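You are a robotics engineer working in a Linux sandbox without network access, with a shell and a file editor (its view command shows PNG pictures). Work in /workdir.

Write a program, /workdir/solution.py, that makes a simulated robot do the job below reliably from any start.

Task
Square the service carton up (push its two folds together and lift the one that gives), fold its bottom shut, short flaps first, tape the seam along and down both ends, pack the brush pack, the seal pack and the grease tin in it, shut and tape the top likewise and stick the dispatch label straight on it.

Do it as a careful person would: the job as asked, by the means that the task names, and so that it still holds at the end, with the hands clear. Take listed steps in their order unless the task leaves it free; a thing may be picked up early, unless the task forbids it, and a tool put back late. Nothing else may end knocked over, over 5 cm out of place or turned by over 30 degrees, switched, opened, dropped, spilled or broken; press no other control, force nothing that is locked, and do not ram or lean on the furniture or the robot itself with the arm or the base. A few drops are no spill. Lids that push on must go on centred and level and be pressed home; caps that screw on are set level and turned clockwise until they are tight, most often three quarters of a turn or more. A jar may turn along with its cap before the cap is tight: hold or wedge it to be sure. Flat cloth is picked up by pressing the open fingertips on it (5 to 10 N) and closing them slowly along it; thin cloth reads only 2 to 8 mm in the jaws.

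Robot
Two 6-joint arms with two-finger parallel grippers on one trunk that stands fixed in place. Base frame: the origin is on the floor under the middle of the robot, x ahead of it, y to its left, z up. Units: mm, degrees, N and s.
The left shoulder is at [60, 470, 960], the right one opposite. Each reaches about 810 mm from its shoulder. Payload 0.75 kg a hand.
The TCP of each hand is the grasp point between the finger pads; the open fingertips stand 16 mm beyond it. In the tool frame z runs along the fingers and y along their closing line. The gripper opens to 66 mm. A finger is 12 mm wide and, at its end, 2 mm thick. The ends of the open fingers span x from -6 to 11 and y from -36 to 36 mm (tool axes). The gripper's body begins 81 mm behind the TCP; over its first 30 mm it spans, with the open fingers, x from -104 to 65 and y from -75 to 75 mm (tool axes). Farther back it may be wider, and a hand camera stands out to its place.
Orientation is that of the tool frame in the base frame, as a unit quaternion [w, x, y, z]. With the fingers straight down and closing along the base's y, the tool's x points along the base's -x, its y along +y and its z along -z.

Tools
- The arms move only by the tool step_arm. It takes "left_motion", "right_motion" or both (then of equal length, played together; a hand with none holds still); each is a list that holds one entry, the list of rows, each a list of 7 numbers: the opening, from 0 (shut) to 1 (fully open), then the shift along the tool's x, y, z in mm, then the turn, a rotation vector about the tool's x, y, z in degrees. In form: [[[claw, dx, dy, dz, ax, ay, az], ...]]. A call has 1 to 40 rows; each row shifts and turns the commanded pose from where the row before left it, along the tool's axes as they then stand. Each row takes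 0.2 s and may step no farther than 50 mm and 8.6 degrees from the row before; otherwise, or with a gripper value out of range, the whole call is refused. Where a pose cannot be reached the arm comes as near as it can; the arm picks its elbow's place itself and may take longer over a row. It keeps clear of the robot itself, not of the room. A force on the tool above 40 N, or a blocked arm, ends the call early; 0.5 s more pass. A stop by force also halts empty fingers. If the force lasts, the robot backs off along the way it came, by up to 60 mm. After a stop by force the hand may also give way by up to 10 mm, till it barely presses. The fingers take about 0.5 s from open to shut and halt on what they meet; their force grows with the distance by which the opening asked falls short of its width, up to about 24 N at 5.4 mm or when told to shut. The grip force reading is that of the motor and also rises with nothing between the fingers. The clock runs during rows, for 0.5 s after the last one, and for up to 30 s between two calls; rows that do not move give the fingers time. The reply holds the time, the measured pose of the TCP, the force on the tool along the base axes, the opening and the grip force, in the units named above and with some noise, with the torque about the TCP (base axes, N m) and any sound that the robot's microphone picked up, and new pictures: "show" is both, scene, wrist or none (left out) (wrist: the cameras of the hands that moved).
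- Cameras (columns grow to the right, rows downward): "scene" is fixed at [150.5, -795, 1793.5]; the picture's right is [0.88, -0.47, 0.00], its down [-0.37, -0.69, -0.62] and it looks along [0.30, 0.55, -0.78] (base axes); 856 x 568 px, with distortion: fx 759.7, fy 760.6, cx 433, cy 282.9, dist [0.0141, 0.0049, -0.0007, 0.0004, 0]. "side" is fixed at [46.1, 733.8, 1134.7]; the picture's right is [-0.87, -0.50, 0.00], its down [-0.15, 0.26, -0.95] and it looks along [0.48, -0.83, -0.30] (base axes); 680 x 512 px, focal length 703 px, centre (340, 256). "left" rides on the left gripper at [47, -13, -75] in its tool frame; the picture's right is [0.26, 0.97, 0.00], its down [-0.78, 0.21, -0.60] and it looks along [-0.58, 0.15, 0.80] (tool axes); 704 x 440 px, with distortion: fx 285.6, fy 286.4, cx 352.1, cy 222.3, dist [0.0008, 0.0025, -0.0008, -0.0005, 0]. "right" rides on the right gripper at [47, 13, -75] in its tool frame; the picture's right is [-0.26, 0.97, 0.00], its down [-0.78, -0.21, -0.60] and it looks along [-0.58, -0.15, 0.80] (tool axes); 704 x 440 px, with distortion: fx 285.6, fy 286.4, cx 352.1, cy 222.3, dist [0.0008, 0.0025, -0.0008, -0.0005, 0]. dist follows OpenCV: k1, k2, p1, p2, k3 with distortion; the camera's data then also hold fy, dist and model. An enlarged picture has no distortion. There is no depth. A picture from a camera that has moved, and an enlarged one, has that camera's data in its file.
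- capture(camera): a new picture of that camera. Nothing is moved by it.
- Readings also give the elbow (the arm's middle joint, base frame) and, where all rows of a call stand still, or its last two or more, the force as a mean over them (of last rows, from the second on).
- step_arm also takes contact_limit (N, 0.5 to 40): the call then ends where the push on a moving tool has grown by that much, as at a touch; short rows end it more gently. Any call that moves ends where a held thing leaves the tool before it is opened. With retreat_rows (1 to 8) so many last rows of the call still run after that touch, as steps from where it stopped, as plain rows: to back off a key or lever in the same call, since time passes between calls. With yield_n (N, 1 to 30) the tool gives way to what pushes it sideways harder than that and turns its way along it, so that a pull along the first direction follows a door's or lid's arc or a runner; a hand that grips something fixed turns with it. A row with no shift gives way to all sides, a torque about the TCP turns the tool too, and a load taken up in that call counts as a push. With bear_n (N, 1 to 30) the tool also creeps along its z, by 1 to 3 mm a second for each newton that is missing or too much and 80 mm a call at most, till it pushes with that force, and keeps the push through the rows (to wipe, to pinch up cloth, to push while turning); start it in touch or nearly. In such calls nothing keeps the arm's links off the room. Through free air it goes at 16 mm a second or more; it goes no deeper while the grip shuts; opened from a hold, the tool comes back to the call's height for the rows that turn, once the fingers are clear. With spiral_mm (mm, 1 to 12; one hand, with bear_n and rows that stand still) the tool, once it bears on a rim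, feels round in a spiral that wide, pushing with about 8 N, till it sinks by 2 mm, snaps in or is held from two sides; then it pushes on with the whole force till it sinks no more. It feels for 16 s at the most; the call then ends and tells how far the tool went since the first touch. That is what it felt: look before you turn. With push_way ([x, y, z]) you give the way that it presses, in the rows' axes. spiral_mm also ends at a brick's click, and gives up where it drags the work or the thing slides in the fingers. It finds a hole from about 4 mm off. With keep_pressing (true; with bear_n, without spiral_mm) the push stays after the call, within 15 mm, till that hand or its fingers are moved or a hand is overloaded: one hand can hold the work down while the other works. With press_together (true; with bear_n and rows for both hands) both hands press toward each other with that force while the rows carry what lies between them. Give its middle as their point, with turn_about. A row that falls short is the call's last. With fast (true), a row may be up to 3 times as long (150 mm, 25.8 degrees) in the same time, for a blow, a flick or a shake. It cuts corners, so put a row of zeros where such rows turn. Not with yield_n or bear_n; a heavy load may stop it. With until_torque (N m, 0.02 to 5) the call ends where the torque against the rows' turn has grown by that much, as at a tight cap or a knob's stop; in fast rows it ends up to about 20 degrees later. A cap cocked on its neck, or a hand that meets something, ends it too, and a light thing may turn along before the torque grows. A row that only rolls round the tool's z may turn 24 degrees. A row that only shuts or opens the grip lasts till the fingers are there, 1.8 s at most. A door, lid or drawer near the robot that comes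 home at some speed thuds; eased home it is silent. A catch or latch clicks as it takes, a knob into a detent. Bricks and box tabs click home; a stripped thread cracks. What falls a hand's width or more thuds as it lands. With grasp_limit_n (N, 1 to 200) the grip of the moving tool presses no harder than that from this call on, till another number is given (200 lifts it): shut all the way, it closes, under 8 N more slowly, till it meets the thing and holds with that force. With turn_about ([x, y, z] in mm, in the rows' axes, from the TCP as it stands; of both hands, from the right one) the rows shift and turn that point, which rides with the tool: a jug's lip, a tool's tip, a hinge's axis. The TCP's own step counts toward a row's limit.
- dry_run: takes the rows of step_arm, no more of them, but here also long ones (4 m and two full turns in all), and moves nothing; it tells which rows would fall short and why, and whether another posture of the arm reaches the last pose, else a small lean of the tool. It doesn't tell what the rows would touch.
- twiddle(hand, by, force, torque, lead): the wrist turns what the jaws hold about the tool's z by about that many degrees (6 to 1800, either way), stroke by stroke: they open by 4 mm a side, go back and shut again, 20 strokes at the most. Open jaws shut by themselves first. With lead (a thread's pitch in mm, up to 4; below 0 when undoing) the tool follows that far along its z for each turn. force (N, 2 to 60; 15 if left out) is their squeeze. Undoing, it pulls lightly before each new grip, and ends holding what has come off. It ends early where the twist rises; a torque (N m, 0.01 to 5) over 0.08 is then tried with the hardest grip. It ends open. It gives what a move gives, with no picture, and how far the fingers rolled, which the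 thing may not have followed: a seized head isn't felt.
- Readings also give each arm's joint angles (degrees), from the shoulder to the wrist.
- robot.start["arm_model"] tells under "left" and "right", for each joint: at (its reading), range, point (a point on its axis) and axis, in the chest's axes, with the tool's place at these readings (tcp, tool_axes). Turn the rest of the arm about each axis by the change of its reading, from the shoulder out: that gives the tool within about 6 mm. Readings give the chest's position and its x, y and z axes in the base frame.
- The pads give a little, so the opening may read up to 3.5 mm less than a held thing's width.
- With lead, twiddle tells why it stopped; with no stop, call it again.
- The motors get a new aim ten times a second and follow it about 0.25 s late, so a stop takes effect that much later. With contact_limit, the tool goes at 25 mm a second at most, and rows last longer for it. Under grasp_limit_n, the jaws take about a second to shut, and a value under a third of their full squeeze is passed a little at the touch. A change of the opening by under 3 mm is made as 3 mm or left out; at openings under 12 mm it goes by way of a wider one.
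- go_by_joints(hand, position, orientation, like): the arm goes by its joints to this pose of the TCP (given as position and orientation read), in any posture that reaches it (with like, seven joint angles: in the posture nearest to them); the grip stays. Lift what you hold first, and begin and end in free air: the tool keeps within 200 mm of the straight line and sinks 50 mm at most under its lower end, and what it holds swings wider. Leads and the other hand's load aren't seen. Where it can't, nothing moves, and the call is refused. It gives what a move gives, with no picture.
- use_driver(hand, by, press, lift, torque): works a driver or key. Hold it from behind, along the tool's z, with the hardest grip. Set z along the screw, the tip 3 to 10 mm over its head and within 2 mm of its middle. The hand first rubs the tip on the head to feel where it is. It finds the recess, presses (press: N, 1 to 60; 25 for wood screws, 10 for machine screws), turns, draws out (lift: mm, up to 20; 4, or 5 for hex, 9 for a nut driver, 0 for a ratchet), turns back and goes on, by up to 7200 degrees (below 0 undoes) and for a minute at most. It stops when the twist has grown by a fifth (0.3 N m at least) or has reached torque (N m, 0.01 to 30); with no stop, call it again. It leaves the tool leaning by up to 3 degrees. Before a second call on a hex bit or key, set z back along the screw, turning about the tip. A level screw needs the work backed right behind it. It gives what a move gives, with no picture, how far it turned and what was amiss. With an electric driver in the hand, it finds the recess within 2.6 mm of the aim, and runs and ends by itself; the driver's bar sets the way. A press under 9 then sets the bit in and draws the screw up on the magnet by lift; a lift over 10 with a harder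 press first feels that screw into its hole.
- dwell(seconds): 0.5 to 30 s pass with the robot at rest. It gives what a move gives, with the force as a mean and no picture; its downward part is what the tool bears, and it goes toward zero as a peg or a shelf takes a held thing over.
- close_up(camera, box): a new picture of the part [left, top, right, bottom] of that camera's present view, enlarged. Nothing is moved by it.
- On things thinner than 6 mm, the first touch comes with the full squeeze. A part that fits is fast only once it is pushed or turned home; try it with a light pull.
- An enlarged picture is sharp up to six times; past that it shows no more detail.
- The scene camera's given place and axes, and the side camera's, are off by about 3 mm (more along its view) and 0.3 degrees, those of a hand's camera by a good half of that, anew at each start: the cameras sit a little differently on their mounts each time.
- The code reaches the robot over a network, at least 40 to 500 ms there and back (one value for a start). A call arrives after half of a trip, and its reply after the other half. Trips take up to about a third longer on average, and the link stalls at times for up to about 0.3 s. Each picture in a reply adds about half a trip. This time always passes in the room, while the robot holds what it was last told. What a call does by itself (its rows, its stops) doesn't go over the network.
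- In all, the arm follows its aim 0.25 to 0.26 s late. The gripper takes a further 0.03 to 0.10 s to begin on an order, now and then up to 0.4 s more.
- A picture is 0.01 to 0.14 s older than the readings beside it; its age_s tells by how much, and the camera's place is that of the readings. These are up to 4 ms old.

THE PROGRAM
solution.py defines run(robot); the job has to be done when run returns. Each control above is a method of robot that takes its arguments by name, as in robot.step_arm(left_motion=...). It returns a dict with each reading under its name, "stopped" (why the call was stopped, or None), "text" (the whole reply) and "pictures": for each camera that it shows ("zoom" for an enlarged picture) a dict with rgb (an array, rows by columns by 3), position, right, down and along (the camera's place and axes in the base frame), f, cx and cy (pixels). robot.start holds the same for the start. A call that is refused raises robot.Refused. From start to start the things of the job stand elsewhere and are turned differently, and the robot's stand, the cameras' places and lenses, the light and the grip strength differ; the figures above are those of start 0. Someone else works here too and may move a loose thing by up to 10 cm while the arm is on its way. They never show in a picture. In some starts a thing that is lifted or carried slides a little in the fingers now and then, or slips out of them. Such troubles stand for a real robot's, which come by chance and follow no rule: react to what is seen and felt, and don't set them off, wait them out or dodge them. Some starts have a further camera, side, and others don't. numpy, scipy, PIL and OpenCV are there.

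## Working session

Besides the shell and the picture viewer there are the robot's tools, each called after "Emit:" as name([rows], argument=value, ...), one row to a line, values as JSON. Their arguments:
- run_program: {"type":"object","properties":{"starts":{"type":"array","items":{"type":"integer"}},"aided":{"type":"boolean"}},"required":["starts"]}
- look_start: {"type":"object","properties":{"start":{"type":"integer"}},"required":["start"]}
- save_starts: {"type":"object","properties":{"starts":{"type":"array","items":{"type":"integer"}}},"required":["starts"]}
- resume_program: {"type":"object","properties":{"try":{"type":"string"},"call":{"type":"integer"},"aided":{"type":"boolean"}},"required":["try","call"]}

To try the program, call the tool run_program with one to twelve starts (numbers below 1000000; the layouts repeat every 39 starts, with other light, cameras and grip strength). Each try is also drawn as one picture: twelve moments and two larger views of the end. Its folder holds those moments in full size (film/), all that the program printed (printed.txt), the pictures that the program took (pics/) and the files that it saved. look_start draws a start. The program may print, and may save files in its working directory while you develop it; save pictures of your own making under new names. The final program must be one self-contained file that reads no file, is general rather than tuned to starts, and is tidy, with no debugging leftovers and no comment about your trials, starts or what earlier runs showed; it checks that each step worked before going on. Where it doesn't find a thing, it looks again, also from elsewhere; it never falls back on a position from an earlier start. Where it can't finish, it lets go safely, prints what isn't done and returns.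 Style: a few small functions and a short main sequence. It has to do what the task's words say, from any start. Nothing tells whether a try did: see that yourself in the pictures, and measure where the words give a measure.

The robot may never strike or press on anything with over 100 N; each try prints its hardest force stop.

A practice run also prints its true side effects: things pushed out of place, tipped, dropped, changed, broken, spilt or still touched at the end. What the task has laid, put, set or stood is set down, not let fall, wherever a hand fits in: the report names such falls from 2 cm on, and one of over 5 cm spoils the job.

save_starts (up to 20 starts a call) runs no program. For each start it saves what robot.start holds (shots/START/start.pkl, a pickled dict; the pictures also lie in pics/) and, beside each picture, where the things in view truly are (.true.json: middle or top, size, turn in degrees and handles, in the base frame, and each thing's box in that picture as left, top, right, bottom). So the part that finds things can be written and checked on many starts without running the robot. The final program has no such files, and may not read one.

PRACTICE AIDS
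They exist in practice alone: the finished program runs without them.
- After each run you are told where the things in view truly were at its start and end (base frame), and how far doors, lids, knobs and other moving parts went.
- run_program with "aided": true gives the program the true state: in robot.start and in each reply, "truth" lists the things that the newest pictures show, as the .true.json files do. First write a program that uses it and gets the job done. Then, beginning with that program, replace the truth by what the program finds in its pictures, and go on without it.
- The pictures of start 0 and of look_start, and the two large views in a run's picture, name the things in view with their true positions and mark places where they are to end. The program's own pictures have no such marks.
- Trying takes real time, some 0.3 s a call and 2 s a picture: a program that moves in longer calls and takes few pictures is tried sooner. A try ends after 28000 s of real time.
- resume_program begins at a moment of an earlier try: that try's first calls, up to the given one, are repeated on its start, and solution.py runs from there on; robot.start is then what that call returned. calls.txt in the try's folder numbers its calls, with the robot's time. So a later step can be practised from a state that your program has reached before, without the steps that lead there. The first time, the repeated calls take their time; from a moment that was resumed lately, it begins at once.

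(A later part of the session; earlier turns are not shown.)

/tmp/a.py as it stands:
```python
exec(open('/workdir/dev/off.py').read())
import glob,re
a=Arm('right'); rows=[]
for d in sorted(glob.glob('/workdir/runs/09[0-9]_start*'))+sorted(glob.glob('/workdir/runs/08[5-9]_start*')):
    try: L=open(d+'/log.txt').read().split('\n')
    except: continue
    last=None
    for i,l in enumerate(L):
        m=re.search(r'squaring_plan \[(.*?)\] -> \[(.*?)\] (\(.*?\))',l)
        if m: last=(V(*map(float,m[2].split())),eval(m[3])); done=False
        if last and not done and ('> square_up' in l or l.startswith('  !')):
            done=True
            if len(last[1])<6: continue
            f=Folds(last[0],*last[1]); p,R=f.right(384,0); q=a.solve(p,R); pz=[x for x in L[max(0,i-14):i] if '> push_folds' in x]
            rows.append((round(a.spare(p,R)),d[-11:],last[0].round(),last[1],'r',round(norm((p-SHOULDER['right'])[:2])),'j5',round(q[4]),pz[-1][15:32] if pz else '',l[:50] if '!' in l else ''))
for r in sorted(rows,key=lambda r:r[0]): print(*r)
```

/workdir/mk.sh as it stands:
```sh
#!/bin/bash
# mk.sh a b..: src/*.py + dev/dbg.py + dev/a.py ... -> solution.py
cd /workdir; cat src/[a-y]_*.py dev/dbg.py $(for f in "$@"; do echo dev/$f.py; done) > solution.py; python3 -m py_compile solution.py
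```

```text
a move was stopped: stopped in row 6 (right hand): the force on the tool passed its limit at 41 N (the readings are from after the stop); the commanded pose is now the measured one; trying again
a move was stopped: stopped in row 5 (right hand): the force on the tool passed its limit at 41 N (the readings are from after the stop); the commanded pose is now the measured one; trying again
Stopped: a move was stopped: stopped in row 3 (right hand): the force on the tool passed its limit at 40 N (the readings are from after the stop); the commanded pose is now the measured one. Not done: turning the carton over, opening the top wide, packing the brush pack, packing the seal pack, packing the grease tin, folding the top's short flaps, folding the top's long flaps, taping the top, sticking the label on.

start 136: the program ran to its end; ended at 2799 s after 908 calls; force stops 0; side effects: none; picture: runs/101_start136/film.png
truly, at the start (base frame, mm): service carton middle [409.0, -250.0, 742.0], turned -69.0 degrees; brush pack middle [409.0, 125.0, 755.0], turned 74.0 degrees; service carton inside top [368.0, -266.0, 818.0], turned -69.0 degrees; seal pack middle [322.0, 97.0, 753.0], turned 176.0 degrees; grease tin middle [482.0, 248.0, 757.0], turned -86.0 degrees; dispatch label middle [436.0, -9.0, 815.0], turned -84.0 degrees; label feeder middle [462.0, -6.0, 777.0], turned -84.0 degrees; service carton left bottom flap middle [317.0, -247.0, 748.0], turned to 0.0 degrees (shut 90.0, open 0.0); service carton front bottom flap middle [326.0, -282.0, 742.0], turned to 0.0 degrees (shut 90.0, open 0.0); service carton left wall middle [397.0, -218.0, 748.0], turned to 2.0 degrees (shut 90.0, open 0.0); service carton back bottom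 flap middle [379.0, -422.0, 751.0], turned to 0.0 degrees (shut 90.0, open 0.0); service carton back wall middle [462.0, -391.0, 751.0], turned to 178.0 degrees (shut 90.0, open 0.0); service carton left top flap middle [477.0, -188.0, 748.0], turned to 0.0 degrees (shut 90.0, open 0.0); service carton front top flap middle [493.0, -219.0, 742.0], turned to 0.0 degrees (shut 90.0, open 0.0); service carton right bottom flap middle [395.0, -453.0, 744.0], turned to -0.0 degrees (shut 90.0, open 0.0); service carton right wall middle [474.0, -424.0, 744.0], turned to 2.0 degrees (shut 90.0, open 0.0)
truly, at the end (base frame, mm): service carton middle [362.0, -147.0, 792.0], turned -11.0 degrees; brush pack middle [267.0, -190.0, 762.0], turned 81.0 degrees; service carton inside top [347.0, -222.0, 748.0], turned -11.0 degrees; seal pack middle [416.0, -204.0, 760.0], turned -101.0 degrees; grease tin middle [348.0, -184.0, 760.0], turned 76.0 degrees; dispatch label middle [436.0, -9.0, 815.0], turned -84.0 degrees; service carton back top flap middle [343.0, -260.0, 843.0], turned to 90.2 degrees (shut 90.0, open 0.0); service carton front top flap middle [354.0, -184.0, 843.0], turned to 90.3 degrees (shut 90.0, open 0.0); service carton left top flap middle [277.0, -207.0, 839.0], turned to 90.0 degrees (shut 90.0, open 0.0); service carton back wall middle [336.0, -298.0, 792.0], turned to 91.5 degrees (shut 90.0, open 0.0); service carton right top flap middle [421.0, -237.0, 839.0], turned to 90.0 degrees (shut 90.0, open 0.0); service carton left wall middle [239.0, -201.0, 792.0], turned to 88.5 degrees (shut 90.0, open 0.0); label feeder middle [462.0, -6.0, 777.0], turned -84.0 degrees; service carton back bottom flap middle [343.0, -261.0, 742.0], turned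 to 90.0 degrees (shut 90.0, open 0.0); service carton front bottom flap middle [354.0, -184.0, 742.0], turned to 90.0 degrees (shut 90.0, open 0.0); service carton left bottom flap middle [277.0, -207.0, 745.0], turned to 89.7 degrees (shut 90.0, open 0.0)
truly, parts that move: service carton left bottom flap turns from 90 (shut) to 0 (open) degrees: 0 at the start, 0 to 129.4 on the way, 89.7 at the end; service carton front bottom flap turns from 90 (shut) to 0 (open) degrees: 0 at the start, -1.5 to 90.3 on the way, 90 at the end; service carton left wall turns from 90 (shut) to 0 (open) degrees: 2 at the start, 2 to 129.6 on the way, 88.5 at the end; service carton back bottom flap turns from 90 (shut) to 0 (open) degrees: 0 at the start, -5 to 90.4 on the way, 90 at the end; service carton back wall turns from 90 (shut) to 0 (open) degrees: 178 at the start, 50.4 to 178 on the way, 91.5 at the end; service carton left top flap turns from 90 (shut) to 0 (open) degrees: 0 at the start, 0 to 136.3 on the way, 90 at the end; service carton front top flap turns from 90 (shut) to 0 (open) degrees: 0 at the start, -49.4 to 90.5 on the way, 90.3 at the end; service carton right bottom flap turns from 90 (shut) to 0 (open) degrees: -0 at the start, -0 to 133.9 on the way, 89.7 at the end
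a move was stopped: out of reach; trying again
the brush pack is not in the hand; trying again
the brush pack has got out of reach; trying again
a move was stopped: out of reach; trying again
a move was stopped: out of reach; trying again
a move was stopped: out of reach; trying again
Stopped: a move was stopped: out of reach. Not done: taping the top, sticking the label on.

start 137: the program ran to its end; ended at 2659 s after 877 calls; force stops 0; side effects: none; picture: runs/101_start137/film.png
truly, at the start (base frame, mm): service carton middle [484.0, -121.0, 742.0], turned -110.0 degrees; brush pack middle [410.0, 250.0, 755.0], turned -95.0 degrees; service carton inside top [442.0, -105.0, 818.0], turned -110.0 degrees; seal pack middle [442.0, 102.0, 753.0], turned 127.0 degrees; grease tin middle [489.0, 282.0, 757.0], turned -77.0 degrees; dispatch label middle [597.0, 102.0, 815.0], turned -102.0 degrees; service carton back bottom flap middle [349.0, -230.0, 751.0], turned to 0.0 degrees (shut 90.0, open 0.0); service carton front bottom flap middle [401.0, -90.0, 742.0], turned to 0.0 degrees (shut 90.0, open 0.0); service carton right bottom flap middle [340.0, -265.0, 744.0], turned to -0.0 degrees (shut 90.0, open 0.0); service carton left bottom flap middle [417.0, -58.0, 748.0], turned to 0.0 degrees (shut 90.0, open 0.0); service carton back wall middle [432.0, -261.0, 751.0], turned to 178.0 degrees (shut 90.0, open 0.0); service carton right wall middle [420.0, -294.0, 744.0], turned to 2.0 degrees (shut 90.0, open 0.0); service carton left wall middle [496.0, -88.0, 748.0], turned to 2.0 degrees (shut 90.0, open 0.0); service carton back top flap middle [515.0, -292.0, 751.0], turned to 0.0 degrees (shut 90.0, open 0.0);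 label feeder middle [622.0, 96.0, 777.0], turned -102.0 degrees; service carton right top flap middle [500.0, -324.0, 744.0], turned to -0.0 degrees (shut 90.0, open 0.0)
truly, at the end (base frame, mm): service carton middle [446.0, -90.0, 792.0], turned -14.0 degrees; brush pack middle [371.0, -130.0, 762.0], turned -103.0 degrees; service carton inside top [427.0, -164.0, 748.0], turned -14.0 degrees; seal pack middle [493.0, -147.0, 760.0], turned -104.0 degrees; grease tin middle [433.0, -135.0, 760.0], turned 118.0 degrees; dispatch label middle [424.0, -133.0, 845.0], turned -105.0 degrees; service carton front top flap middle [437.0, -127.0, 843.0], turned to 90.3 degrees (shut 90.0, open 0.0); service carton left top flap middle [356.0, -146.0, 839.0], turned to 90.0 degrees (shut 90.0, open 0.0); service carton back top flap middle [419.0, -202.0, 843.0], turned to 90.1 degrees (shut 90.0, open 0.0); service carton right top flap middle [499.0, -182.0, 839.0], turned to 90.0 degrees (shut 90.0, open 0.0); service carton left wall middle [319.0, -137.0, 792.0], turned to 89.4 degrees (shut 90.0, open 0.0); service carton back wall middle [410.0, -239.0, 792.0], turned to 90.6 degrees (shut 90.0, open 0.0); service carton left bottom flap middle [356.0, -146.0, 745.0], turned to 89.7 degrees (shut 90.0, open 0.0); service carton front bottom flap middle [437.0, -127.0, 742.0], turned to 90.0 degrees (shut 90.0, open 0.0); service carton right wall middle [536.0, -192.0, 792.0], turned to 89.4 degrees (shut 90.0, open 0.0); service carton back bottom flap middle [419.0, -202.0, 742.0], turned to 90.0 degrees (shut 90.0, open 0.0)
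truly, parts that move: service carton back bottom flap turns from 90 (shut) to 0 (open) degrees: 0 at the start, -2.3 to 90.3 on the way, 90 at the end; service carton front bottom flap turns from 90 (shut) to 0 (open) degrees: 0 at the start, 0 to 90.3 on the way, 90 at the end; service carton right bottom flap turns from 90 (shut) to 0 (open) degrees: -0 at the start, -0 to 124.2 on the way, 89.7 at the end; service carton left bottom flap turns from 90 (shut) to 0 (open) degrees: 0 at the start, 0 to 129.7 on the way, 89.7 at the end; service carton back wall turns from 90 (shut) to 0 (open) degrees: 178 at the start, 45 to 178 on the way, 90.6 at the end; service carton right wall turns from 90 (shut) to 0 (open) degrees: 2 at the start, 2 to 135 on the way, 89.4 at the end; service carton left wall turns from 90 (shut) to 0 (open) degrees: 2 at the start, 2 to 135 on the way, 89.4 at the end; service carton back top flap turns from 90 (shut) to 0 (open) degrees: 0 at the start, -47.7 to 90.3 on the way, 90.1 at the end
the grease tin has been moved; trying again
The carton is packed, taped and labelled.

start 141: the program ran to its end; ended at 1201 s after 359 calls; force stops 0; side effects: none; picture: runs/101_start141/film.png
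truly, at the start (base frame, mm): service carton middle [341.0, -97.0, 742.0], turned -102.0 degrees; brush pack middle [293.0, 130.0, 755.0], turned -103.0 degrees; service carton inside top [298.0, -88.0, 818.0], turned -102.0 degrees; seal pack middle [423.0, 265.0, 753.0], turned 0.0 degrees; grease tin middle [454.0, 364.0, 757.0], turned -72.0 degrees; dispatch label middle [417.0, 146.0, 815.0], turned -108.0 degrees; service carton left wall middle [348.0, -62.0, 748.0], turned to 2.0 degrees (shut 90.0, open 0.0); service carton left top flap middle [431.0, -80.0, 748.0], turned to 0.0 degrees (shut 90.0, open 0.0); service carton left bottom flap middle [265.0, -45.0, 748.0], turned to 0.0 degrees (shut 90.0, open 0.0); service carton front top flap middle [428.0, -115.0, 742.0], turned to 0.0 degrees (shut 90.0, open 0.0); service carton front bottom flap middle [254.0, -79.0, 742.0], turned to 0.0 degrees (shut 90.0, open 0.0); service carton back wall middle [311.0, -244.0, 751.0], turned to 178.0 degrees (shut 90.0, open 0.0); service carton back top flap middle [398.0, -262.0, 751.0], turned to 0.0 degrees (shut 90.0, open 0.0); service carton back bottom flap middle [224.0, -226.0, 751.0], turned to 0.0 degrees (shut 90.0, open 0.0); label feeder middle [442.0, 138.0, 777.0], turned -108.0 degrees; service carton right wall middle [304.0, -278.0, 744.0], turned to 2.0 degrees (shut 90.0, open 0.0)
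truly, at the end (base frame, mm): service carton middle [358.0, -209.0, 866.0], turned 166.0 degrees; brush pack middle [386.0, 373.0, 755.0], turned 91.0 degrees; service carton inside top [340.0, -283.0, 910.0], turned 166.0 degrees; seal pack middle [423.0, 265.0, 753.0], turned 0.0 degrees; grease tin middle [454.0, 364.0, 757.0], turned -72.0 degrees; dispatch label middle [417.0, 146.0, 815.0], turned -108.0 degrees; service carton front bottom flap middle [358.0, -208.0, 955.0], turned to -0.8 degrees (shut 90.0, open 0.0); service carton right bottom flap middle [264.0, -266.0, 918.0], turned to 81.3 degrees (shut 90.0, open 0.0); service carton left bottom flap middle [428.0, -304.0, 946.0], turned to 28.6 degrees (shut 90.0, open 0.0); service carton back bottom flap middle [315.0, -357.0, 955.0], turned to -0.6 degrees (shut 90.0, open 0.0); service carton right wall middle [228.0, -256.0, 866.0], turned to 87.3 degrees (shut 90.0, open 0.0); service carton back wall middle [315.0, -356.0, 866.0], turned to 92.7 degrees (shut 90.0, open 0.0); service carton left wall middle [445.0, -309.0, 866.0], turned to 87.3 degrees (shut 90.0, open 0.0); service carton front top flap middle [359.0, -203.0, 777.0], turned to -8.5 degrees (shut 90.0, open 0.0); service carton right top flap middle [227.0, -256.0, 781.0], turned to -1.4 degrees (shut 90.0, open 0.0); service carton left top flap middle [444.0, -308.0, 781.0], turned to 1.4 degrees (shut 90.0, open 0.0)
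truly, parts that move: service carton left wall turns from 90 (shut) to 0 (open) degrees: 2 at the start, 2 to 129.6 on the way, 87.3 at the end; service carton left top flap turns from 90 (shut) to 0 (open) degrees: 0 at the start, 0 to 1.6 on the way, 1.4 at the end; service carton left bottom flap turns from 90 (shut) to 0 (open) degrees: 0 at the start, 0 to 51.6 on the way, 28.6 at the end; service carton front top flap turns from 90 (shut) to 0 (open) degrees: 0 at the start, -19.7 to 1.7 on the way, -8.5 at the end; service carton front bottom flap turns from 90 (shut) to 0 (open) degrees: 0 at the start, -1.8 to 3.3 on the way, -0.8 at the end; service carton back wall turns from 90 (shut) to 0 (open) degrees: 178 at the start, 50.4 to 178 on the way, 92.7 at the end; service carton back top flap turns from 90 (shut) to 0 (open) degrees: 0 at the start, -0.7 to 19.9 on the way, 8.8 at the end; service carton back bottom flap turns from 90 (shut) to 0 (open) degrees: 0 at the start, -17.9 to 4.2 on the way, -0.6 at the end
the left flap does not stay folded; trying again
the left flap does not stay folded; trying again
the left flap does not stay folded; trying again
Stopped: the left flap does not stay folded. Not done: folding the bottom's long flaps, taping the bottom, turning the carton over, opening the top wide, packing the brush pack, packing the seal pack, packing the grease tin, folding the top's short flaps, folding the top's long flaps, taping the top, sticking the label on.

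start 145: the program ran to its end; ended at 842 s after 248 calls; force stops 12, the hardest at 40 N; side effects: none; picture: runs/101_start145/film.png
truly, at the start (base frame, mm): service carton middle [461.0, -168.0, 742.0], turned -60.0 degrees; brush pack middle [469.0, 47.0, 755.0], turned -105.0 degrees; service carton inside top [422.0, -190.0, 818.0], turned -60.0 degrees; seal pack middle [556.0, 233.0, 753.0], turned -166.0 degrees; grease tin middle [426.0, 234.0, 757.0], turned -128.0 degrees; dispatch label middle [564.0, 64.0, 815.0], turned -87.0 degrees; service carton left bottom flap middle [370.0, -180.0, 748.0], turned to 0.0 degrees (shut 90.0, open 0.0); service carton front bottom flap middle [384.0, -212.0, 742.0], turned to 0.0 degrees (shut 90.0, open 0.0); service carton left wall middle [444.0, -138.0, 748.0], turned to 2.0 degrees (shut 90.0, open 0.0); label feeder middle [590.0, 66.0, 777.0], turned -87.0 degrees; service carton left top flap middle [518.0, -96.0, 748.0], turned to 0.0 degrees (shut 90.0, open 0.0); service carton front top flap middle [538.0, -125.0, 742.0], turned to 0.0 degrees (shut 90.0, open 0.0); service carton back bottom flap middle [458.0, -343.0, 751.0], turned to 0.0 degrees (shut 90.0, open 0.0)
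truly, at the end (base frame, mm): service carton middle [438.0, -91.0, 866.0], turned 159.0 degrees; brush pack middle [387.0, 291.0, 755.0], turned -150.0 degrees; service carton inside top [411.0, -163.0, 911.0], turned 159.0 degrees; seal pack middle [556.0, 233.0, 753.0], turned -166.0 degrees; grease tin middle [426.0, 234.0, 757.0], turned -128.0 degrees; dispatch label middle [564.0, 64.0, 815.0], turned -87.0 degrees; service carton back bottom flap middle [377.0, -234.0, 955.0], turned to -2.5 degrees (shut 90.0, open 0.0); service carton front bottom flap middle [427.0, -120.0, 940.0], turned to 52.6 degrees (shut 90.0, open 0.0); service carton right bottom flap middle [338.0, -137.0, 916.0], turned to 85.3 degrees (shut 90.0, open 0.0); service carton left bottom flap middle [477.0, -187.0, 914.0], turned to 88.8 degrees (shut 90.0, open 0.0); service carton back wall middle [378.0, -233.0, 866.0], turned to 92.6 degrees (shut 90.0, open 0.0); service carton right wall middle [303.0, -123.0, 866.0], turned to 87.4 degrees (shut 90.0, open 0.0); service carton left wall middle [513.0, -202.0, 866.0], turned to 87.4 degrees (shut 90.0, open 0.0); service carton right top flap middle [303.0, -122.0, 782.0], turned to 0.0 degrees (shut 90.0, open 0.0); service carton back top flap middle [378.0, -232.0, 778.0], turned to 1.0 degrees (shut 90.0, open 0.0); service carton left top flap middle [513.0, -202.0, 782.0], turned to -0.0 degrees (shut 90.0, open 0.0)
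truly, parts that move: service carton left bottom flap turns from 90 (shut) to 0 (open) degrees: 0 at the start, 0 to 124 on the way, 88.8 at the end; service carton front bottom flap turns from 90 (shut) to 0 (open) degrees: 0 at the start, -1.5 to 90.1 on the way, 52.6 at the end; service carton left wall turns from 90 (shut) to 0 (open) degrees: 2 at the start, 2 to 129.5 on the way, 87.4 at the end; service carton left top flap turns from 90 (shut) to 0 (open) degrees: 0 at the start, 0 to 0 on the way, -0 at the end; service carton front top flap turns from 90 (shut) to 0 (open) degrees: 0 at the start, 0 to 1.5 on the way, 1 at the end; service carton back bottom flap turns from 90 (shut) to 0 (open) degrees: 0 at the start, -15.8 to 0 on the way, -2.5 at the end; service carton right bottom flap turns from 90 (shut) to 0 (open) degrees: -0 at the start, -0 to 130.9 on the way, 85.3 at the end; service carton back wall turns from 90 (shut) to 0 (open) degrees: 178 at the start, 50.5 to 178 on the way, 92.6 at the end
a move was stopped: stopped in row 3 (left hand): the force on the tool passed its limit at 40 N (the readings are from after the stop); the commanded pose is now the measured one; trying again
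a move was stopped: stopped in row 2 (left hand): the force on the tool passed its limit at 40 N (the readings are from after the stop); the commanded pose is now the measured one while letting go
a move was stopped: stopped in row 2 (left hand): the force on the tool passed its limit at 40 N (the readings are from after the stop); the commanded pose is now the measured one while letting go
a move was stopped: stopped in row 3 (left hand): the force on the tool passed its limit at 40 N (the readings are from after the stop); the commanded pose is now the measured one while letting go
a move was stopped: stopped in row 3 (left hand): the force on the tool passed its limit at 40 N (the readings are from after the stop); the commanded pose is now the measured one while letting go
a move was stopped: stopped in row 3 (left hand): the force on the tool passed its limit at 40 N (the readings are from after the stop); the commanded pose is now the measured one while letting go
a move was stopped: stopped in row 3 (left hand): the force on the tool passed its limit at 40 N (the readings are from after the stop); the commanded pose is now the measured one while letting go
a move was stopped: stopped in row 3 (left hand): the force on the tool passed its limit at 40 N (the readings are from after the stop); the commanded pose is now the measured one while letting go
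a move was stopped: stopped in row 3 (left hand): the force on the tool passed its limit at 40 N (the readings are from after the stop); the commanded pose is now the measured one while letting go
Stopped: a move was stopped: stopped in row 3 (left hand): the force on the tool passed its limit at 40 N (the readings are from after the stop); the commanded pose is now the measured one. Not done: folding the bottom's long flaps, taping the bottom, turning the carton over, opening the top wide, packing the brush pack, packing the seal pack, packing the grease tin, folding the top's short flaps, folding the top's long flaps, taping the top, sticking the label on.

start 147: the program ran to its end; ended at 2929 s after 924 calls; force stops 2, the hardest at 40 N; side effects: none; picture: runs/101_start147/film.png
truly, at the start (base frame, mm): brush pack middle [454.0, 67.0, 755.0], turned 150.0 degrees; service carton inside top [460.0, -152.0, 818.0], turned -107.0 degrees; seal pack middle [477.0, 187.0, 753.0], turned 5.0 degrees; grease tin middle [456.0, 291.0, 757.0], turned 162.0 degrees; dispatch label middle [582.0, 97.0, 815.0], turned -94.0 degrees; service carton left bottom flap middle [432.0, -107.0, 748.0], turned to 0.0 degrees (shut 90.0, open 0.0); service carton front bottom flap middle [418.0, -139.0, 742.0], turned to 0.0 degrees (shut 90.0, open 0.0); service carton back bottom flap middle [373.0, -282.0, 751.0], turned to 0.0 degrees (shut 90.0, open 0.0); service carton right bottom flap middle [367.0, -317.0, 744.0], turned to -0.0 degrees (shut 90.0, open 0.0); service carton left wall middle [513.0, -132.0, 748.0], turned to 2.0 degrees (shut 90.0, open 0.0); service carton back wall middle [458.0, -308.0, 751.0], turned to 178.0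 degrees (shut 90.0, open 0.0); label feeder middle [608.0, 95.0, 777.0], turned -94.0 degrees; service carton right wall middle [448.0, -342.0, 744.0], turned to 2.0 degrees (shut 90.0, open 0.0)
truly, at the end (base frame, mm): service carton middle [446.0, -103.0, 792.0], turned -12.0 degrees; brush pack middle [360.0, -146.0, 762.0], turned 77.0 degrees; service carton inside top [430.0, -178.0, 748.0], turned -12.0 degrees; seal pack middle [502.0, -165.0, 760.0], turned 80.0 degrees; grease tin middle [433.0, -142.0, 760.0], turned -8.0 degrees; dispatch label middle [423.0, -151.0, 845.0], turned -103.0 degrees; service carton front top flap middle [438.0, -141.0, 843.0], turned to 90.3 degrees (shut 90.0, open 0.0); service carton left top flap middle [358.0, -162.0, 839.0], turned to 90.0 degrees (shut 90.0, open 0.0); service carton back top flap middle [422.0, -216.0, 843.0], turned to 90.2 degrees (shut 90.0, open 0.0); service carton left wall middle [321.0, -155.0, 792.0], turned to 89.5 degrees (shut 90.0, open 0.0); service carton right top flap middle [502.0, -195.0, 839.0], turned to 90.0 degrees (shut 90.0, open 0.0); service carton left bottom flap middle [358.0, -162.0, 745.0], turned to 89.7 degrees (shut 90.0, open 0.0); service carton back wall middle [414.0, -254.0, 792.0], turned to 90.5 degrees (shut 90.0, open 0.0); service carton front bottom flap middle [438.0, -141.0, 742.0], turned to 90.0 degrees (shut 90.0, open 0.0); service carton right wall middle [539.0, -203.0, 792.0], turned to 89.5 degrees (shut 90.0, open 0.0); service carton back bottom flap middle [422.0, -216.0, 742.0], turned to 90.0 degrees (shut 90.0, open 0.0)
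truly, parts that move: service carton left bottom flap turns from 90 (shut) to 0 (open) degrees: 0 at the start, 0 to 121.6 on the way, 89.7 at the end; service carton front bottom flap turns from 90 (shut) to 0 (open) degrees: 0 at the start, -1.5 to 90.3 on the way, 90 at the end; service carton back bottom flap turns from 90 (shut) to 0 (open) degrees: 0 at the start, -17.2 to 90.3 on the way, 90 at the end; service carton right bottom flap turns from 90 (shut) to 0 (open) degrees: -0 at the start, -0 to 132.8 on the way, 89.7 at the end; service carton left wall turns from 90 (shut) to 0 (open) degrees: 2 at the start, 2 to 128.6 on the way, 89.5 at the end; service carton back wall turns from 90 (shut) to 0 (open) degrees: 178 at the start, 51.4 to 178 on the way, 90.5 at the end; service carton right wall turns from 90 (shut) to 0 (open) degrees: 2 at the start, 2 to 128.6 on the way, 89.5 at the end; service carton left top flap turns from 90 (shut) to 0 (open) degrees: 0 at the start, -0.1 to 138.7 on the way, 90 at the end
the brush pack is not in the hand; trying again
a move was stopped: stopped in row 3 (right hand): the force on the tool passed its limit at 40 N (the readings are from after the stop); the commanded pose is now the measured one; trying again
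a move was stopped: stopped in row 3 (right hand): the force on the tool passed its limit at 40 N (the readings are from after the stop); the commanded pose is now the measured one; trying again
The carton is packed, taped and labelled.

start 153: the program ran to its end; ended at 2922 s after 902 calls; force stops 0; side effects: none; picture: runs/101_start153/film.png
truly, at the start (base frame, mm): service carton middle [380.0, -224.0, 742.0], turned -65.0 degrees; brush pack middle [374.0, -37.0, 755.0], turned -7.0 degrees; service carton inside top [339.0, -242.0, 818.0], turned -65.0 degrees; seal pack middle [332.0, 87.0, 753.0], turned 139.0 degrees; grease tin middle [341.0, 264.0, 757.0], turned -160.0 degrees; dispatch label middle [460.0, 98.0, 815.0], turned -99.0 degrees; label feeder middle [486.0, 94.0, 777.0], turned -99.0 degrees; service carton back wall middle [443.0, -360.0, 751.0], turned to 178.0 degrees (shut 90.0, open 0.0); service carton left wall middle [365.0, -192.0, 748.0], turned to 2.0 degrees (shut 90.0, open 0.0); service carton back bottom flap middle [362.0, -397.0, 751.0], turned to 0.0 degrees (shut 90.0, open 0.0); service carton back top flap middle [523.0, -323.0, 751.0], turned to 0.0 degrees (shut 90.0, open 0.0); service carton front bottom flap middle [299.0, -261.0, 742.0], turned to 0.0 degrees (shut 90.0, open 0.0); service carton front top flap middle [461.0, -187.0, 742.0], turned to 0.0 degrees (shut 90.0, open 0.0); service carton left bottom flap middle [288.0, -228.0, 748.0], turned to 0.0 degrees (shut 90.0, open 0.0); service carton left top flap middle [442.0, -156.0, 748.0], turned to 0.0 degrees (shut 90.0, open 0.0); service carton right wall middle [458.0, -392.0, 744.0], turned to 2.0 degrees (shut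 90.0, open 0.0)
truly, at the end (base frame, mm): service carton middle [397.0, -115.0, 792.0], turned -5.0 degrees; brush pack middle [325.0, -161.0, 762.0], turned 84.0 degrees; service carton inside top [390.0, -191.0, 748.0], turned -5.0 degrees; seal pack middle [459.0, -166.0, 760.0], turned 86.0 degrees; grease tin middle [390.0, -148.0, 760.0], turned 55.0 degrees; dispatch label middle [384.0, -160.0, 845.0], turned -97.0 degrees; service carton front top flap middle [394.0, -153.0, 843.0], turned to 90.3 degrees (shut 90.0, open 0.0); service carton left top flap middle [318.0, -184.0, 839.0], turned to 90.0 degrees (shut 90.0, open 0.0); service carton back top flap middle [388.0, -230.0, 843.0], turned to 90.1 degrees (shut 90.0, open 0.0); service carton right top flap middle [464.0, -199.0, 839.0], turned to 90.0 degrees (shut 90.0, open 0.0); service carton left wall middle [280.0, -181.0, 792.0], turned to 89.1 degrees (shut 90.0, open 0.0); service carton front bottom flap middle [394.0, -153.0, 742.0], turned to 90.0 degrees (shut 90.0, open 0.0); service carton back wall middle [385.0, -268.0, 792.0], turned to 90.9 degrees (shut 90.0, open 0.0); service carton left bottom flap middle [318.0, -184.0, 745.0], turned to 89.7 degrees (shut 90.0, open 0.0); service carton right wall middle [502.0, -202.0, 792.0], turned to 89.1 degrees (shut 90.0, open 0.0); service carton back bottom flap middle [388.0, -230.0, 742.0], turned to 90.0 degrees (shut 90.0, open 0.0)
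truly, parts that move: service carton back wall turns from 90 (shut) to 0 (open) degrees: 178 at the start, 51.7 to 178 on the way, 90.9 at the end; service carton left wall turns from 90 (shut) to 0 (open) degrees: 2 at the start, 2 to 128.3 on the way, 89.1 at the end; service carton back bottom flap turns from 90 (shut) to 0 (open) degrees: 0 at the start, -18.1 to 90.4 on the way, 90 at the end; service carton back top flap turns from 90 (shut) to 0 (open) degrees: 0 at the start, -49.8 to 90.3 on the way, 90.1 at the end; service carton front bottom flap turns from 90 (shut) to 0 (open) degrees: 0 at the start, -1.5 to 90.4 on the way, 90 at the end; service carton front top flap turns from 90 (shut) to 0 (open) degrees: 0 at the start, -53.6 to 90.4 on the way, 90.3 at the end; service carton left bottom flap turns from 90 (shut) to 0 (open) degrees: 0 at the start, 0 to 124 on the way, 89.7 at the end; service carton left top flap turns from 90 (shut) to 0 (open) degrees: 0 at the start, 0 to 133.1 on the way, 90 at the end
the seal pack has got out of reach; trying again
the seal pack is not in the hand; trying again
The carton is packed, taped and labelled.

start 154: the program ran to its end; ended at 2681 s after 823 calls; force stops 0; side effects: none; picture: runs/101_start154/film.png
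truly, at the start (base frame, mm): service carton middle [402.0, -241.0, 742.0], turned -102.0 degrees; brush pack middle [336.0, -70.0, 755.0], turned -12.0 degrees; service carton inside top [358.0, -232.0, 818.0], turned -102.0 degrees; seal pack middle [316.0, 51.0, 753.0], turned 14.0 degrees; grease tin middle [402.0, 195.0, 757.0], turned -55.0 degrees; dispatch label middle [451.0, 47.0, 815.0], turned -78.0 degrees; service carton back top flap middle [456.0, -407.0, 751.0], turned to 0.0 degrees (shut 90.0, open 0.0); service carton back wall middle [370.0, -388.0, 751.0], turned to 178.0 degrees (shut 90.0, open 0.0); service carton right top flap middle [445.0, -440.0, 744.0], turned to -0.0 degrees (shut 90.0, open 0.0); service carton right wall middle [362.0, -422.0, 744.0], turned to 2.0 degrees (shut 90.0, open 0.0); label feeder middle [476.0, 53.0, 777.0], turned -78.0 degrees; service carton back bottom flap middle [283.0, -369.0, 751.0], turned to 0.0 degrees (shut 90.0, open 0.0); red tape gun middle [496.0, -576.0, 769.0], turned 27.0 degrees; service carton right bottom flap middle [279.0, -404.0, 744.0], turned to -0.0 degrees (shut 90.0, open 0.0); service carton front top flap middle [488.0, -260.0, 742.0], turned to 0.0 degrees (shut 90.0, open 0.0); service carton left top flap middle [492.0, -225.0, 748.0], turned to 0.0 degrees (shut 90.0, open 0.0)
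truly, at the end (base frame, mm): service carton middle [383.0, -127.0, 792.0], turned -10.0 degrees; brush pack middle [315.0, -174.0, 762.0], turned 82.0 degrees; service carton inside top [369.0, -203.0, 748.0], turned -10.0 degrees; seal pack middle [438.0, -198.0, 760.0], turned -102.0 degrees; grease tin middle [376.0, -172.0, 760.0], turned 125.0 degrees; dispatch label middle [363.0, -172.0, 845.0], turned -101.0 degrees; service carton front top flap middle [376.0, -165.0, 843.0], turned to 90.3 degrees (shut 90.0, open 0.0); service carton left top flap middle [298.0, -190.0, 839.0], turned to 90.0 degrees (shut 90.0, open 0.0); service carton back top flap middle [364.0, -241.0, 843.0], turned to 90.2 degrees (shut 90.0, open 0.0); service carton right top flap middle [443.0, -216.0, 839.0], turned to 90.0 degrees (shut 90.0, open 0.0); service carton left wall middle [260.0, -183.0, 792.0], turned to 89.4 degrees (shut 90.0, open 0.0); service carton left bottom flap middle [298.0, -190.0, 745.0], turned to 89.7 degrees (shut 90.0, open 0.0); service carton front bottom flap middle [376.0, -165.0, 742.0], turned to 90.0 degrees (shut 90.0, open 0.0); service carton back wall middle [357.0, -279.0, 792.0], turned to 90.6 degrees (shut 90.0, open 0.0); service carton right wall middle [480.0, -223.0, 792.0], turned to 89.4 degrees (shut 90.0, open 0.0); service carton back bottom flap middle [364.0, -241.0, 742.0], turned to 90.0 degrees (shut 90.0, open 0.0)
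truly, parts that move: service carton back top flap turns from 90 (shut) to 0 (open) degrees: 0 at the start, -48.1 to 90.5 on the way, 90.2 at the end; service carton back wall turns from 90 (shut) to 0 (open) degrees: 178 at the start, 52.7 to 178 on the way, 90.6 at the end; service carton right top flap turns from 90 (shut) to 0 (open) degrees: -0 at the start, -0 to 132.5 on the way, 90 at the end; service carton right wall turns from 90 (shut) to 0 (open) degrees: 2 at the start, 2 to 127.3 on the way, 89.4 at the end; service carton back bottom flap turns from 90 (shut) to 0 (open) degrees: 0 at the start, -17.8 to 90.4 on the way, 90 at the end; service carton right bottom flap turns from 90 (shut) to 0 (open) degrees: -0 at the start, -1.4 to 133.5 on the way, 89.7 at the end; service carton front top flap turns from 90 (shut) to 0 (open) degrees: 0 at the start, -44.7 to 90.6 on the way, 90.3 at the end; service carton left top flap turns from 90 (shut) to 0 (open) degrees: 0 at the start, 0 to 136.9 on the way, 90 at the end
the brush pack is not in the hand; trying again
The carton is packed, taped and labelled.
```

```bash
cd /workdir
cat src/k_close.py src/g_carton.py
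```

```text
# ---------------------------------------------------------------- folding

def fold_short(rig, box, flap):
    """Bend a short flap far past shut and hold it there, so that it stays nearly shut.

    The light carton slides away from any push that is not steep, so the finger's back first bears on the flap's edge."""
    crease, inward = box.crease(flap)

    def pose(h, z, upright=0, force=0):
        R = rot(np.cross(Z, inward) * 42 * (1 - upright)) @ tool(aim(bearing(box.l), 19 * upright), x=-box.l)
        return *tip(crease + h * inward + z * Z + 20 * box.l, R), -force * Z

    path = [(-18, 80), (-12, 71, 0, 3), (-6, 67, 0, 6), (0, 63, 0, 7), (15, 51, 0, 7), (30, 35, 0, 8), (44, 15, 0, 9),
            (45, 7, .5, 9), (44, 2, 1, 9), (41, -12, 1, 8), (34, -25, 1, 7)]
    path = [goal for goal in path if goal[0] > 75 * cs(box.flaps[flap])[1] - 40] or path[-5:]
    rig.right.opening = 0
    rig.hover(rig.right, *pose(path[0][0], path[0][1] + 25)[:2])
    rig.go(40, 25, right=[pose(*goal) for goal in path])
    rig.call("dwell", seconds=30)
    rig.go(70, touching=True, right=[pose(42, 0, 1), pose(42, 90, 1)])


def fold_shorts(rig, bench):
    rig.park(rig.left)
    for flap in ("far", "near") * 3:
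        if bench.box.flaps[flap] < 69:
            fold_short(rig, bench.box, flap)
            look_at_box(rig, bench, rig.right, **{flap: 75})
    if min(bench.box.flaps["far"], bench.box.flaps["near"]) < 66:
        raise Failed("the short flaps do not stay folded")


def wedge(box, z, force=0):
    """The open right hand between the edges of the short flaps."""
    return *tip(box.at(0, -38, z), tool(aim(bearing(box.l), 5), x=box.l)), -force * Z


def backing(box, away=0):
    """The open left hand against the carton's left wall."""
    return holding(box, -90, 0, 45, -34, 82 + away, away - 25)


def on_edge(box, flap, angle, force=0, up=0):
    """A hand that reaches in from the side and lies on a long flap's edge, so that it pushes steeply."""
    crease, inward = box.crease(flap)
    c, s = cs(angle)
    along = (65 if flap == "left" else 0) - (crease - box.at()) @ box.u
    place = crease + along * box.u + (75 * s + 16) * inward + (75 * c + 3 * s + 4 + up) * Z
    return *tip(place, tool(aim(bearing(inward), 72), x=-Z)), -force * Z


def crease_long(rig, box, flap):
    """Bend a long flap so far that it stays half shut.

    For the left flap, the right hand holds the short ones down; for the right flap, the left hand backs the carton."""
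    arm, start = rig.arms[flap], box.flaps[flap]

    def arc(*angles):
        rig.go(35, touching=True, **{flap: [on_edge(box, flap, a, 11) for a in np.linspace(*angles, 7)]})

    arm.opening = 40
    rig.hover(arm, *on_edge(box, flap, start, 0, 18)[:2])
    if flap == "left":
        rig.right.opening = 66
        rig.hover(rig.right, *wedge(box, 40)[:2])
        rig.go(35, right=[wedge(box, -5), wedge(box, -26, 8)])
    else:
        rig.left.opening = 66
        rig.hover(rig.left, *backing(box, 15)[:2])
        rig.go(35, left=backing(box))
    rig.go(35, **{flap: on_edge(box, flap, start)})
    arc(start, 42)
    if flap == "left":
        rig.go(60, touching=True, right=[(*wedge(box, -20), 40), wedge(box, 130)])
    arc(42, 83)
    rig.call("dwell", seconds=15)
    rig.go(60, touching=True, **{flap: [on_edge(box, flap, a) for a in (70, 57, 45)] + [on_edge(box, flap, 45, 0, 40)]})


def press_longs(rig, box):
    """Press both long flaps shut with the right hand, and hand them over to the left one."""
    def both(angle, force=0, up=0):
        c, s = cs(angle)
        return *tip(box.at(-72, 0, 52 * c + 3 + up), tool(-Z, x=box.u)), -force * Z, 2 * (73.5 - 52 * s) - 3

    rig.right.opening = 66
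    rig.hover(rig.right, *both(48, 0, 25)[:2])
    rig.go(30, right=[both(a, a / 5) for a in (48, 58, 68, 78, 90)])
    rig.left.opening = 66
    rig.hover(rig.left, *holding(box, z=15)[:2])
    rig.go(30, left=[holding(box), holding(box, force=20)])
    rig.go(80, right=[both(90), both(90, 0, 30)])
    rig.rise(rig.right)


def fold_longs(rig, bench):
    """Crease the long flaps over the short ones."""
    for flap in ("left", "right"):
        if bench.box.flaps[flap] < 36:
            crease_long(rig, bench.box, flap)
            if look_at_box(rig, bench, rig.left, rig.right, near=87, far=87, **{flap: 50}).flaps[flap] < 36:
                raise Failed(f"the {flap} flap does not stay folded")


# ---------------------------------------------------------------- the carton

ON_FLAPS, ON_BOTTOM = 177, 105      # height of the upper creases, with the lower flaps open or shut
FLAPS = "near", "left", "far", "right"


def carton_faces(shear, upper, lower):
    """Walls and flaps about the carton's middle: x along the seam, z along the tube. Flaps at None are left out."""
    side = az(shear) * 75
    corners = [110 * X + side, 110 * X - side, -110 * X - side, -110 * X + side]
    faces = []
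    for i, a in enumerate(corners):
        along, half = corners[(i + 1) % 4] - a, 51 if i % 2 else 47
        faces.append(sheet(a - half * Z, along, 2 * half * Z))
        for up, angle in ((Z, upper[i]), (-Z, lower[i])):
            if angle is not None:
                c, s = cs(angle)
                slit = unit(along) * (2 if i % 2 else 4)
                faces.append(sheet(a + half * up + slit, along - 2 * slit, 75 * (c * up + s * np.cross(unit(along), Z))))
    return np.array(faces)


class Box:
    """The upright carton. u runs along its seam toward the robot, l across it to the left, z up from the creases."""

    def __init__(self, pose, height, shear=90, flaps=(0, 0, 0, 0), views=()):
        self.pose, self.height, self.shear, self.flaps = V(*pose), height, shear, dict(zip(FLAPS, flaps))
        self.u, self.heading, self.views = az(pose[2]), pose[2], views
        self.l = np.cross(self.u, Z)
        self.roll, self.grip = (180, -34 * Z) if height == ON_FLAPS else (0, 34 * Z)      # see squeezing

    def at(self, u=0, l=0, z=0):
        return V(*self.pose[:2], TABLE + self.height + z) + u * self.u + l * self.l

    def crease(self, flap):
        """Middle of a flap's crease, and the level direction in which the flap shuts."""
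        side = rot(Z * self.shear) @ self.u
        return {"near": (self.at(108.5, 0, -4), np.cross(side, -Z)), "far": (self.at(-108.5, 0, -4), np.cross(side, Z)),
                "left": (self.at() - 73.5 * side, -self.l), "right": (self.at() + 73.5 * side, self.l)}[flap]

    def model(self, x):
        """x: place, heading, shear and the four flaps' angles."""
        covered = min(self.flaps["left"], self.flaps["right"]) > 60
        upper = [None if covered and i % 2 == 0 else a for i, a in enumerate(x[4:])]
        faces = carton_faces(x[3], upper, [0 if self.height == ON_FLAPS else None] * 4)
        return outlined(placed(faces + (self.height - 51) * Z, x))

    def shows(self, kind):
        """Whether a pack's colour shows on the carton's floor in the views that the carton was measured in."""
        like, P = top_view([v for v in self.views if v.name != "scene"], TABLE + kind.height, kind.likeness, self.at(), 140)
        inside = (np.abs((P - self.at()) @ np.stack([self.u, self.l], 1)) < (105, 70)).all(2)
        return 16 * like[inside].sum() > 400

    def taped(self):
        """Whether the tape's amber shows all along the seam in those views."""
        P = np.array([[self.at(u, l, 4) for l in (-10, -5, 5, 10)] for u in range(-90, 91, 15)])
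        warm = [np.median((colours(v, P) - v.wood) @ (X - Y), 1) for v in self.views]
        return (np.nan_to_num(warm).max(0) > .18).all()

    def bent(self, **flaps):
        return Box(self.pose, self.height, self.shear, {**self.flaps, **flaps}.values())

    def room(self):
        return [(self.pose, [(232, 216, 0, 0, 180)])]

    def state(self):
        return V(*self.pose, self.shear, *self.flaps.values())


def lying(x):
    """Edges and faces of the open tube on its long wall; x: middle of that wall, its bearing, the walls' angle."""
    c, s = cs(x[3])
    faces = carton_faces(x[3], [0] * 4, [0] * 4) @ np.array([X, Z, -Y]) + V(75 * c, 0, 75 * s + 2)
    return outlined(placed(faces, x))


def search(views, model, guess, spread, good=.68):
    """Fit a model near the guess; if little of it is seen there, try all round."""
    best = fit_edges(views, model, guess, spread)
    for radius, count, turns in ((30, 3, (-16, 0, 16)), (80, 9, (0,))):
        if best[1] < good:
            shifts = [np.pad(radius * az(a) + turn * Z, (0, len(guess) - 3))
                      for a in np.linspace(0, 360, count, False) for turn in turns]
            best = max([best] + [fit_edges(views, model, guess + s, spread) for s in shifts], key=lambda fit: fit[1])
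    return best


def look_at_box(rig, bench, *arms, **bent):
    """Measure the upright carton anew; bent names flaps that should have come to a new angle, if all went well."""
    box, hoped, views = bench.box, bench.box.bent(**bent), []
    spread = 12, 12, 4, 4 if box.height == ON_FLAPS else .3, 8, 8, 8, 8
    for sides in ((0,) if len(arms) > 1 else (-75, 0), (45, -40)):
        views += views_of(rig, arms, box.at(0, 0, -20), 480, sides)
        x, share = search(views, hoped.model, hoped.state(), spread)
        if bent:
            unbent = fit_edges(views, box.model, V(*x[:4], *box.flaps.values()), spread)
            x, share = unbent if unbent[1] > share else (x, share)
        if share > .5:
            bench.box = Box(x[:3], box.height, x[3], x[4:], views)
            return bench.box
    raise Failed("the carton is not to be seen upright")
```

```bash
cd /workdir; ./mk.sh main; echo "dict()" > cfg.txt; cat s.sh; cat r.sh
```

```text
#!/bin/bash
# s.sh N [cols] [lines]: summary of runs N
cd /workdir; for d in runs/$1*; do echo "$(basename $d): $(grep '===' $d/log.txt | tail -1 | cut -c5-) $(grep -E '> lay_tape|> take_gun' $d/log.txt | sed 's/  > lay_tape //; s/  > take_gun grip /g/; s/ q\[.*//; s/([0-9]*s)//; s/True/T/; s/False/F/' | tr '\n' ' ')"; grep -E "EXC|^  !" $d/log.txt | sed "s/a move was stopped: stopped in row//; s/the force on the tool passed its limit at//; s/ (the readings.*one//; s/; the commanded pose is now the measured one//; s/; trying again//; s/  */ /g; s/\[ /[/g; s/[(']//g; s/),//g" | cut -c1-${2:-150} | uniq | tail -${3:-4}; done
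#!/bin/bash
# r.sh run stage [extra cfg]: prepare resume after that stage; prints the call number
cd /workdir; d=$(ls -d runs/$1* | head -1); echo "dict(state='/workdir/$d/st_$2.pkl',$3)" > cfg.txt; ./mk.sh main; echo $(basename $d) $(grep "=== $2 done" $d/log.txt)
```

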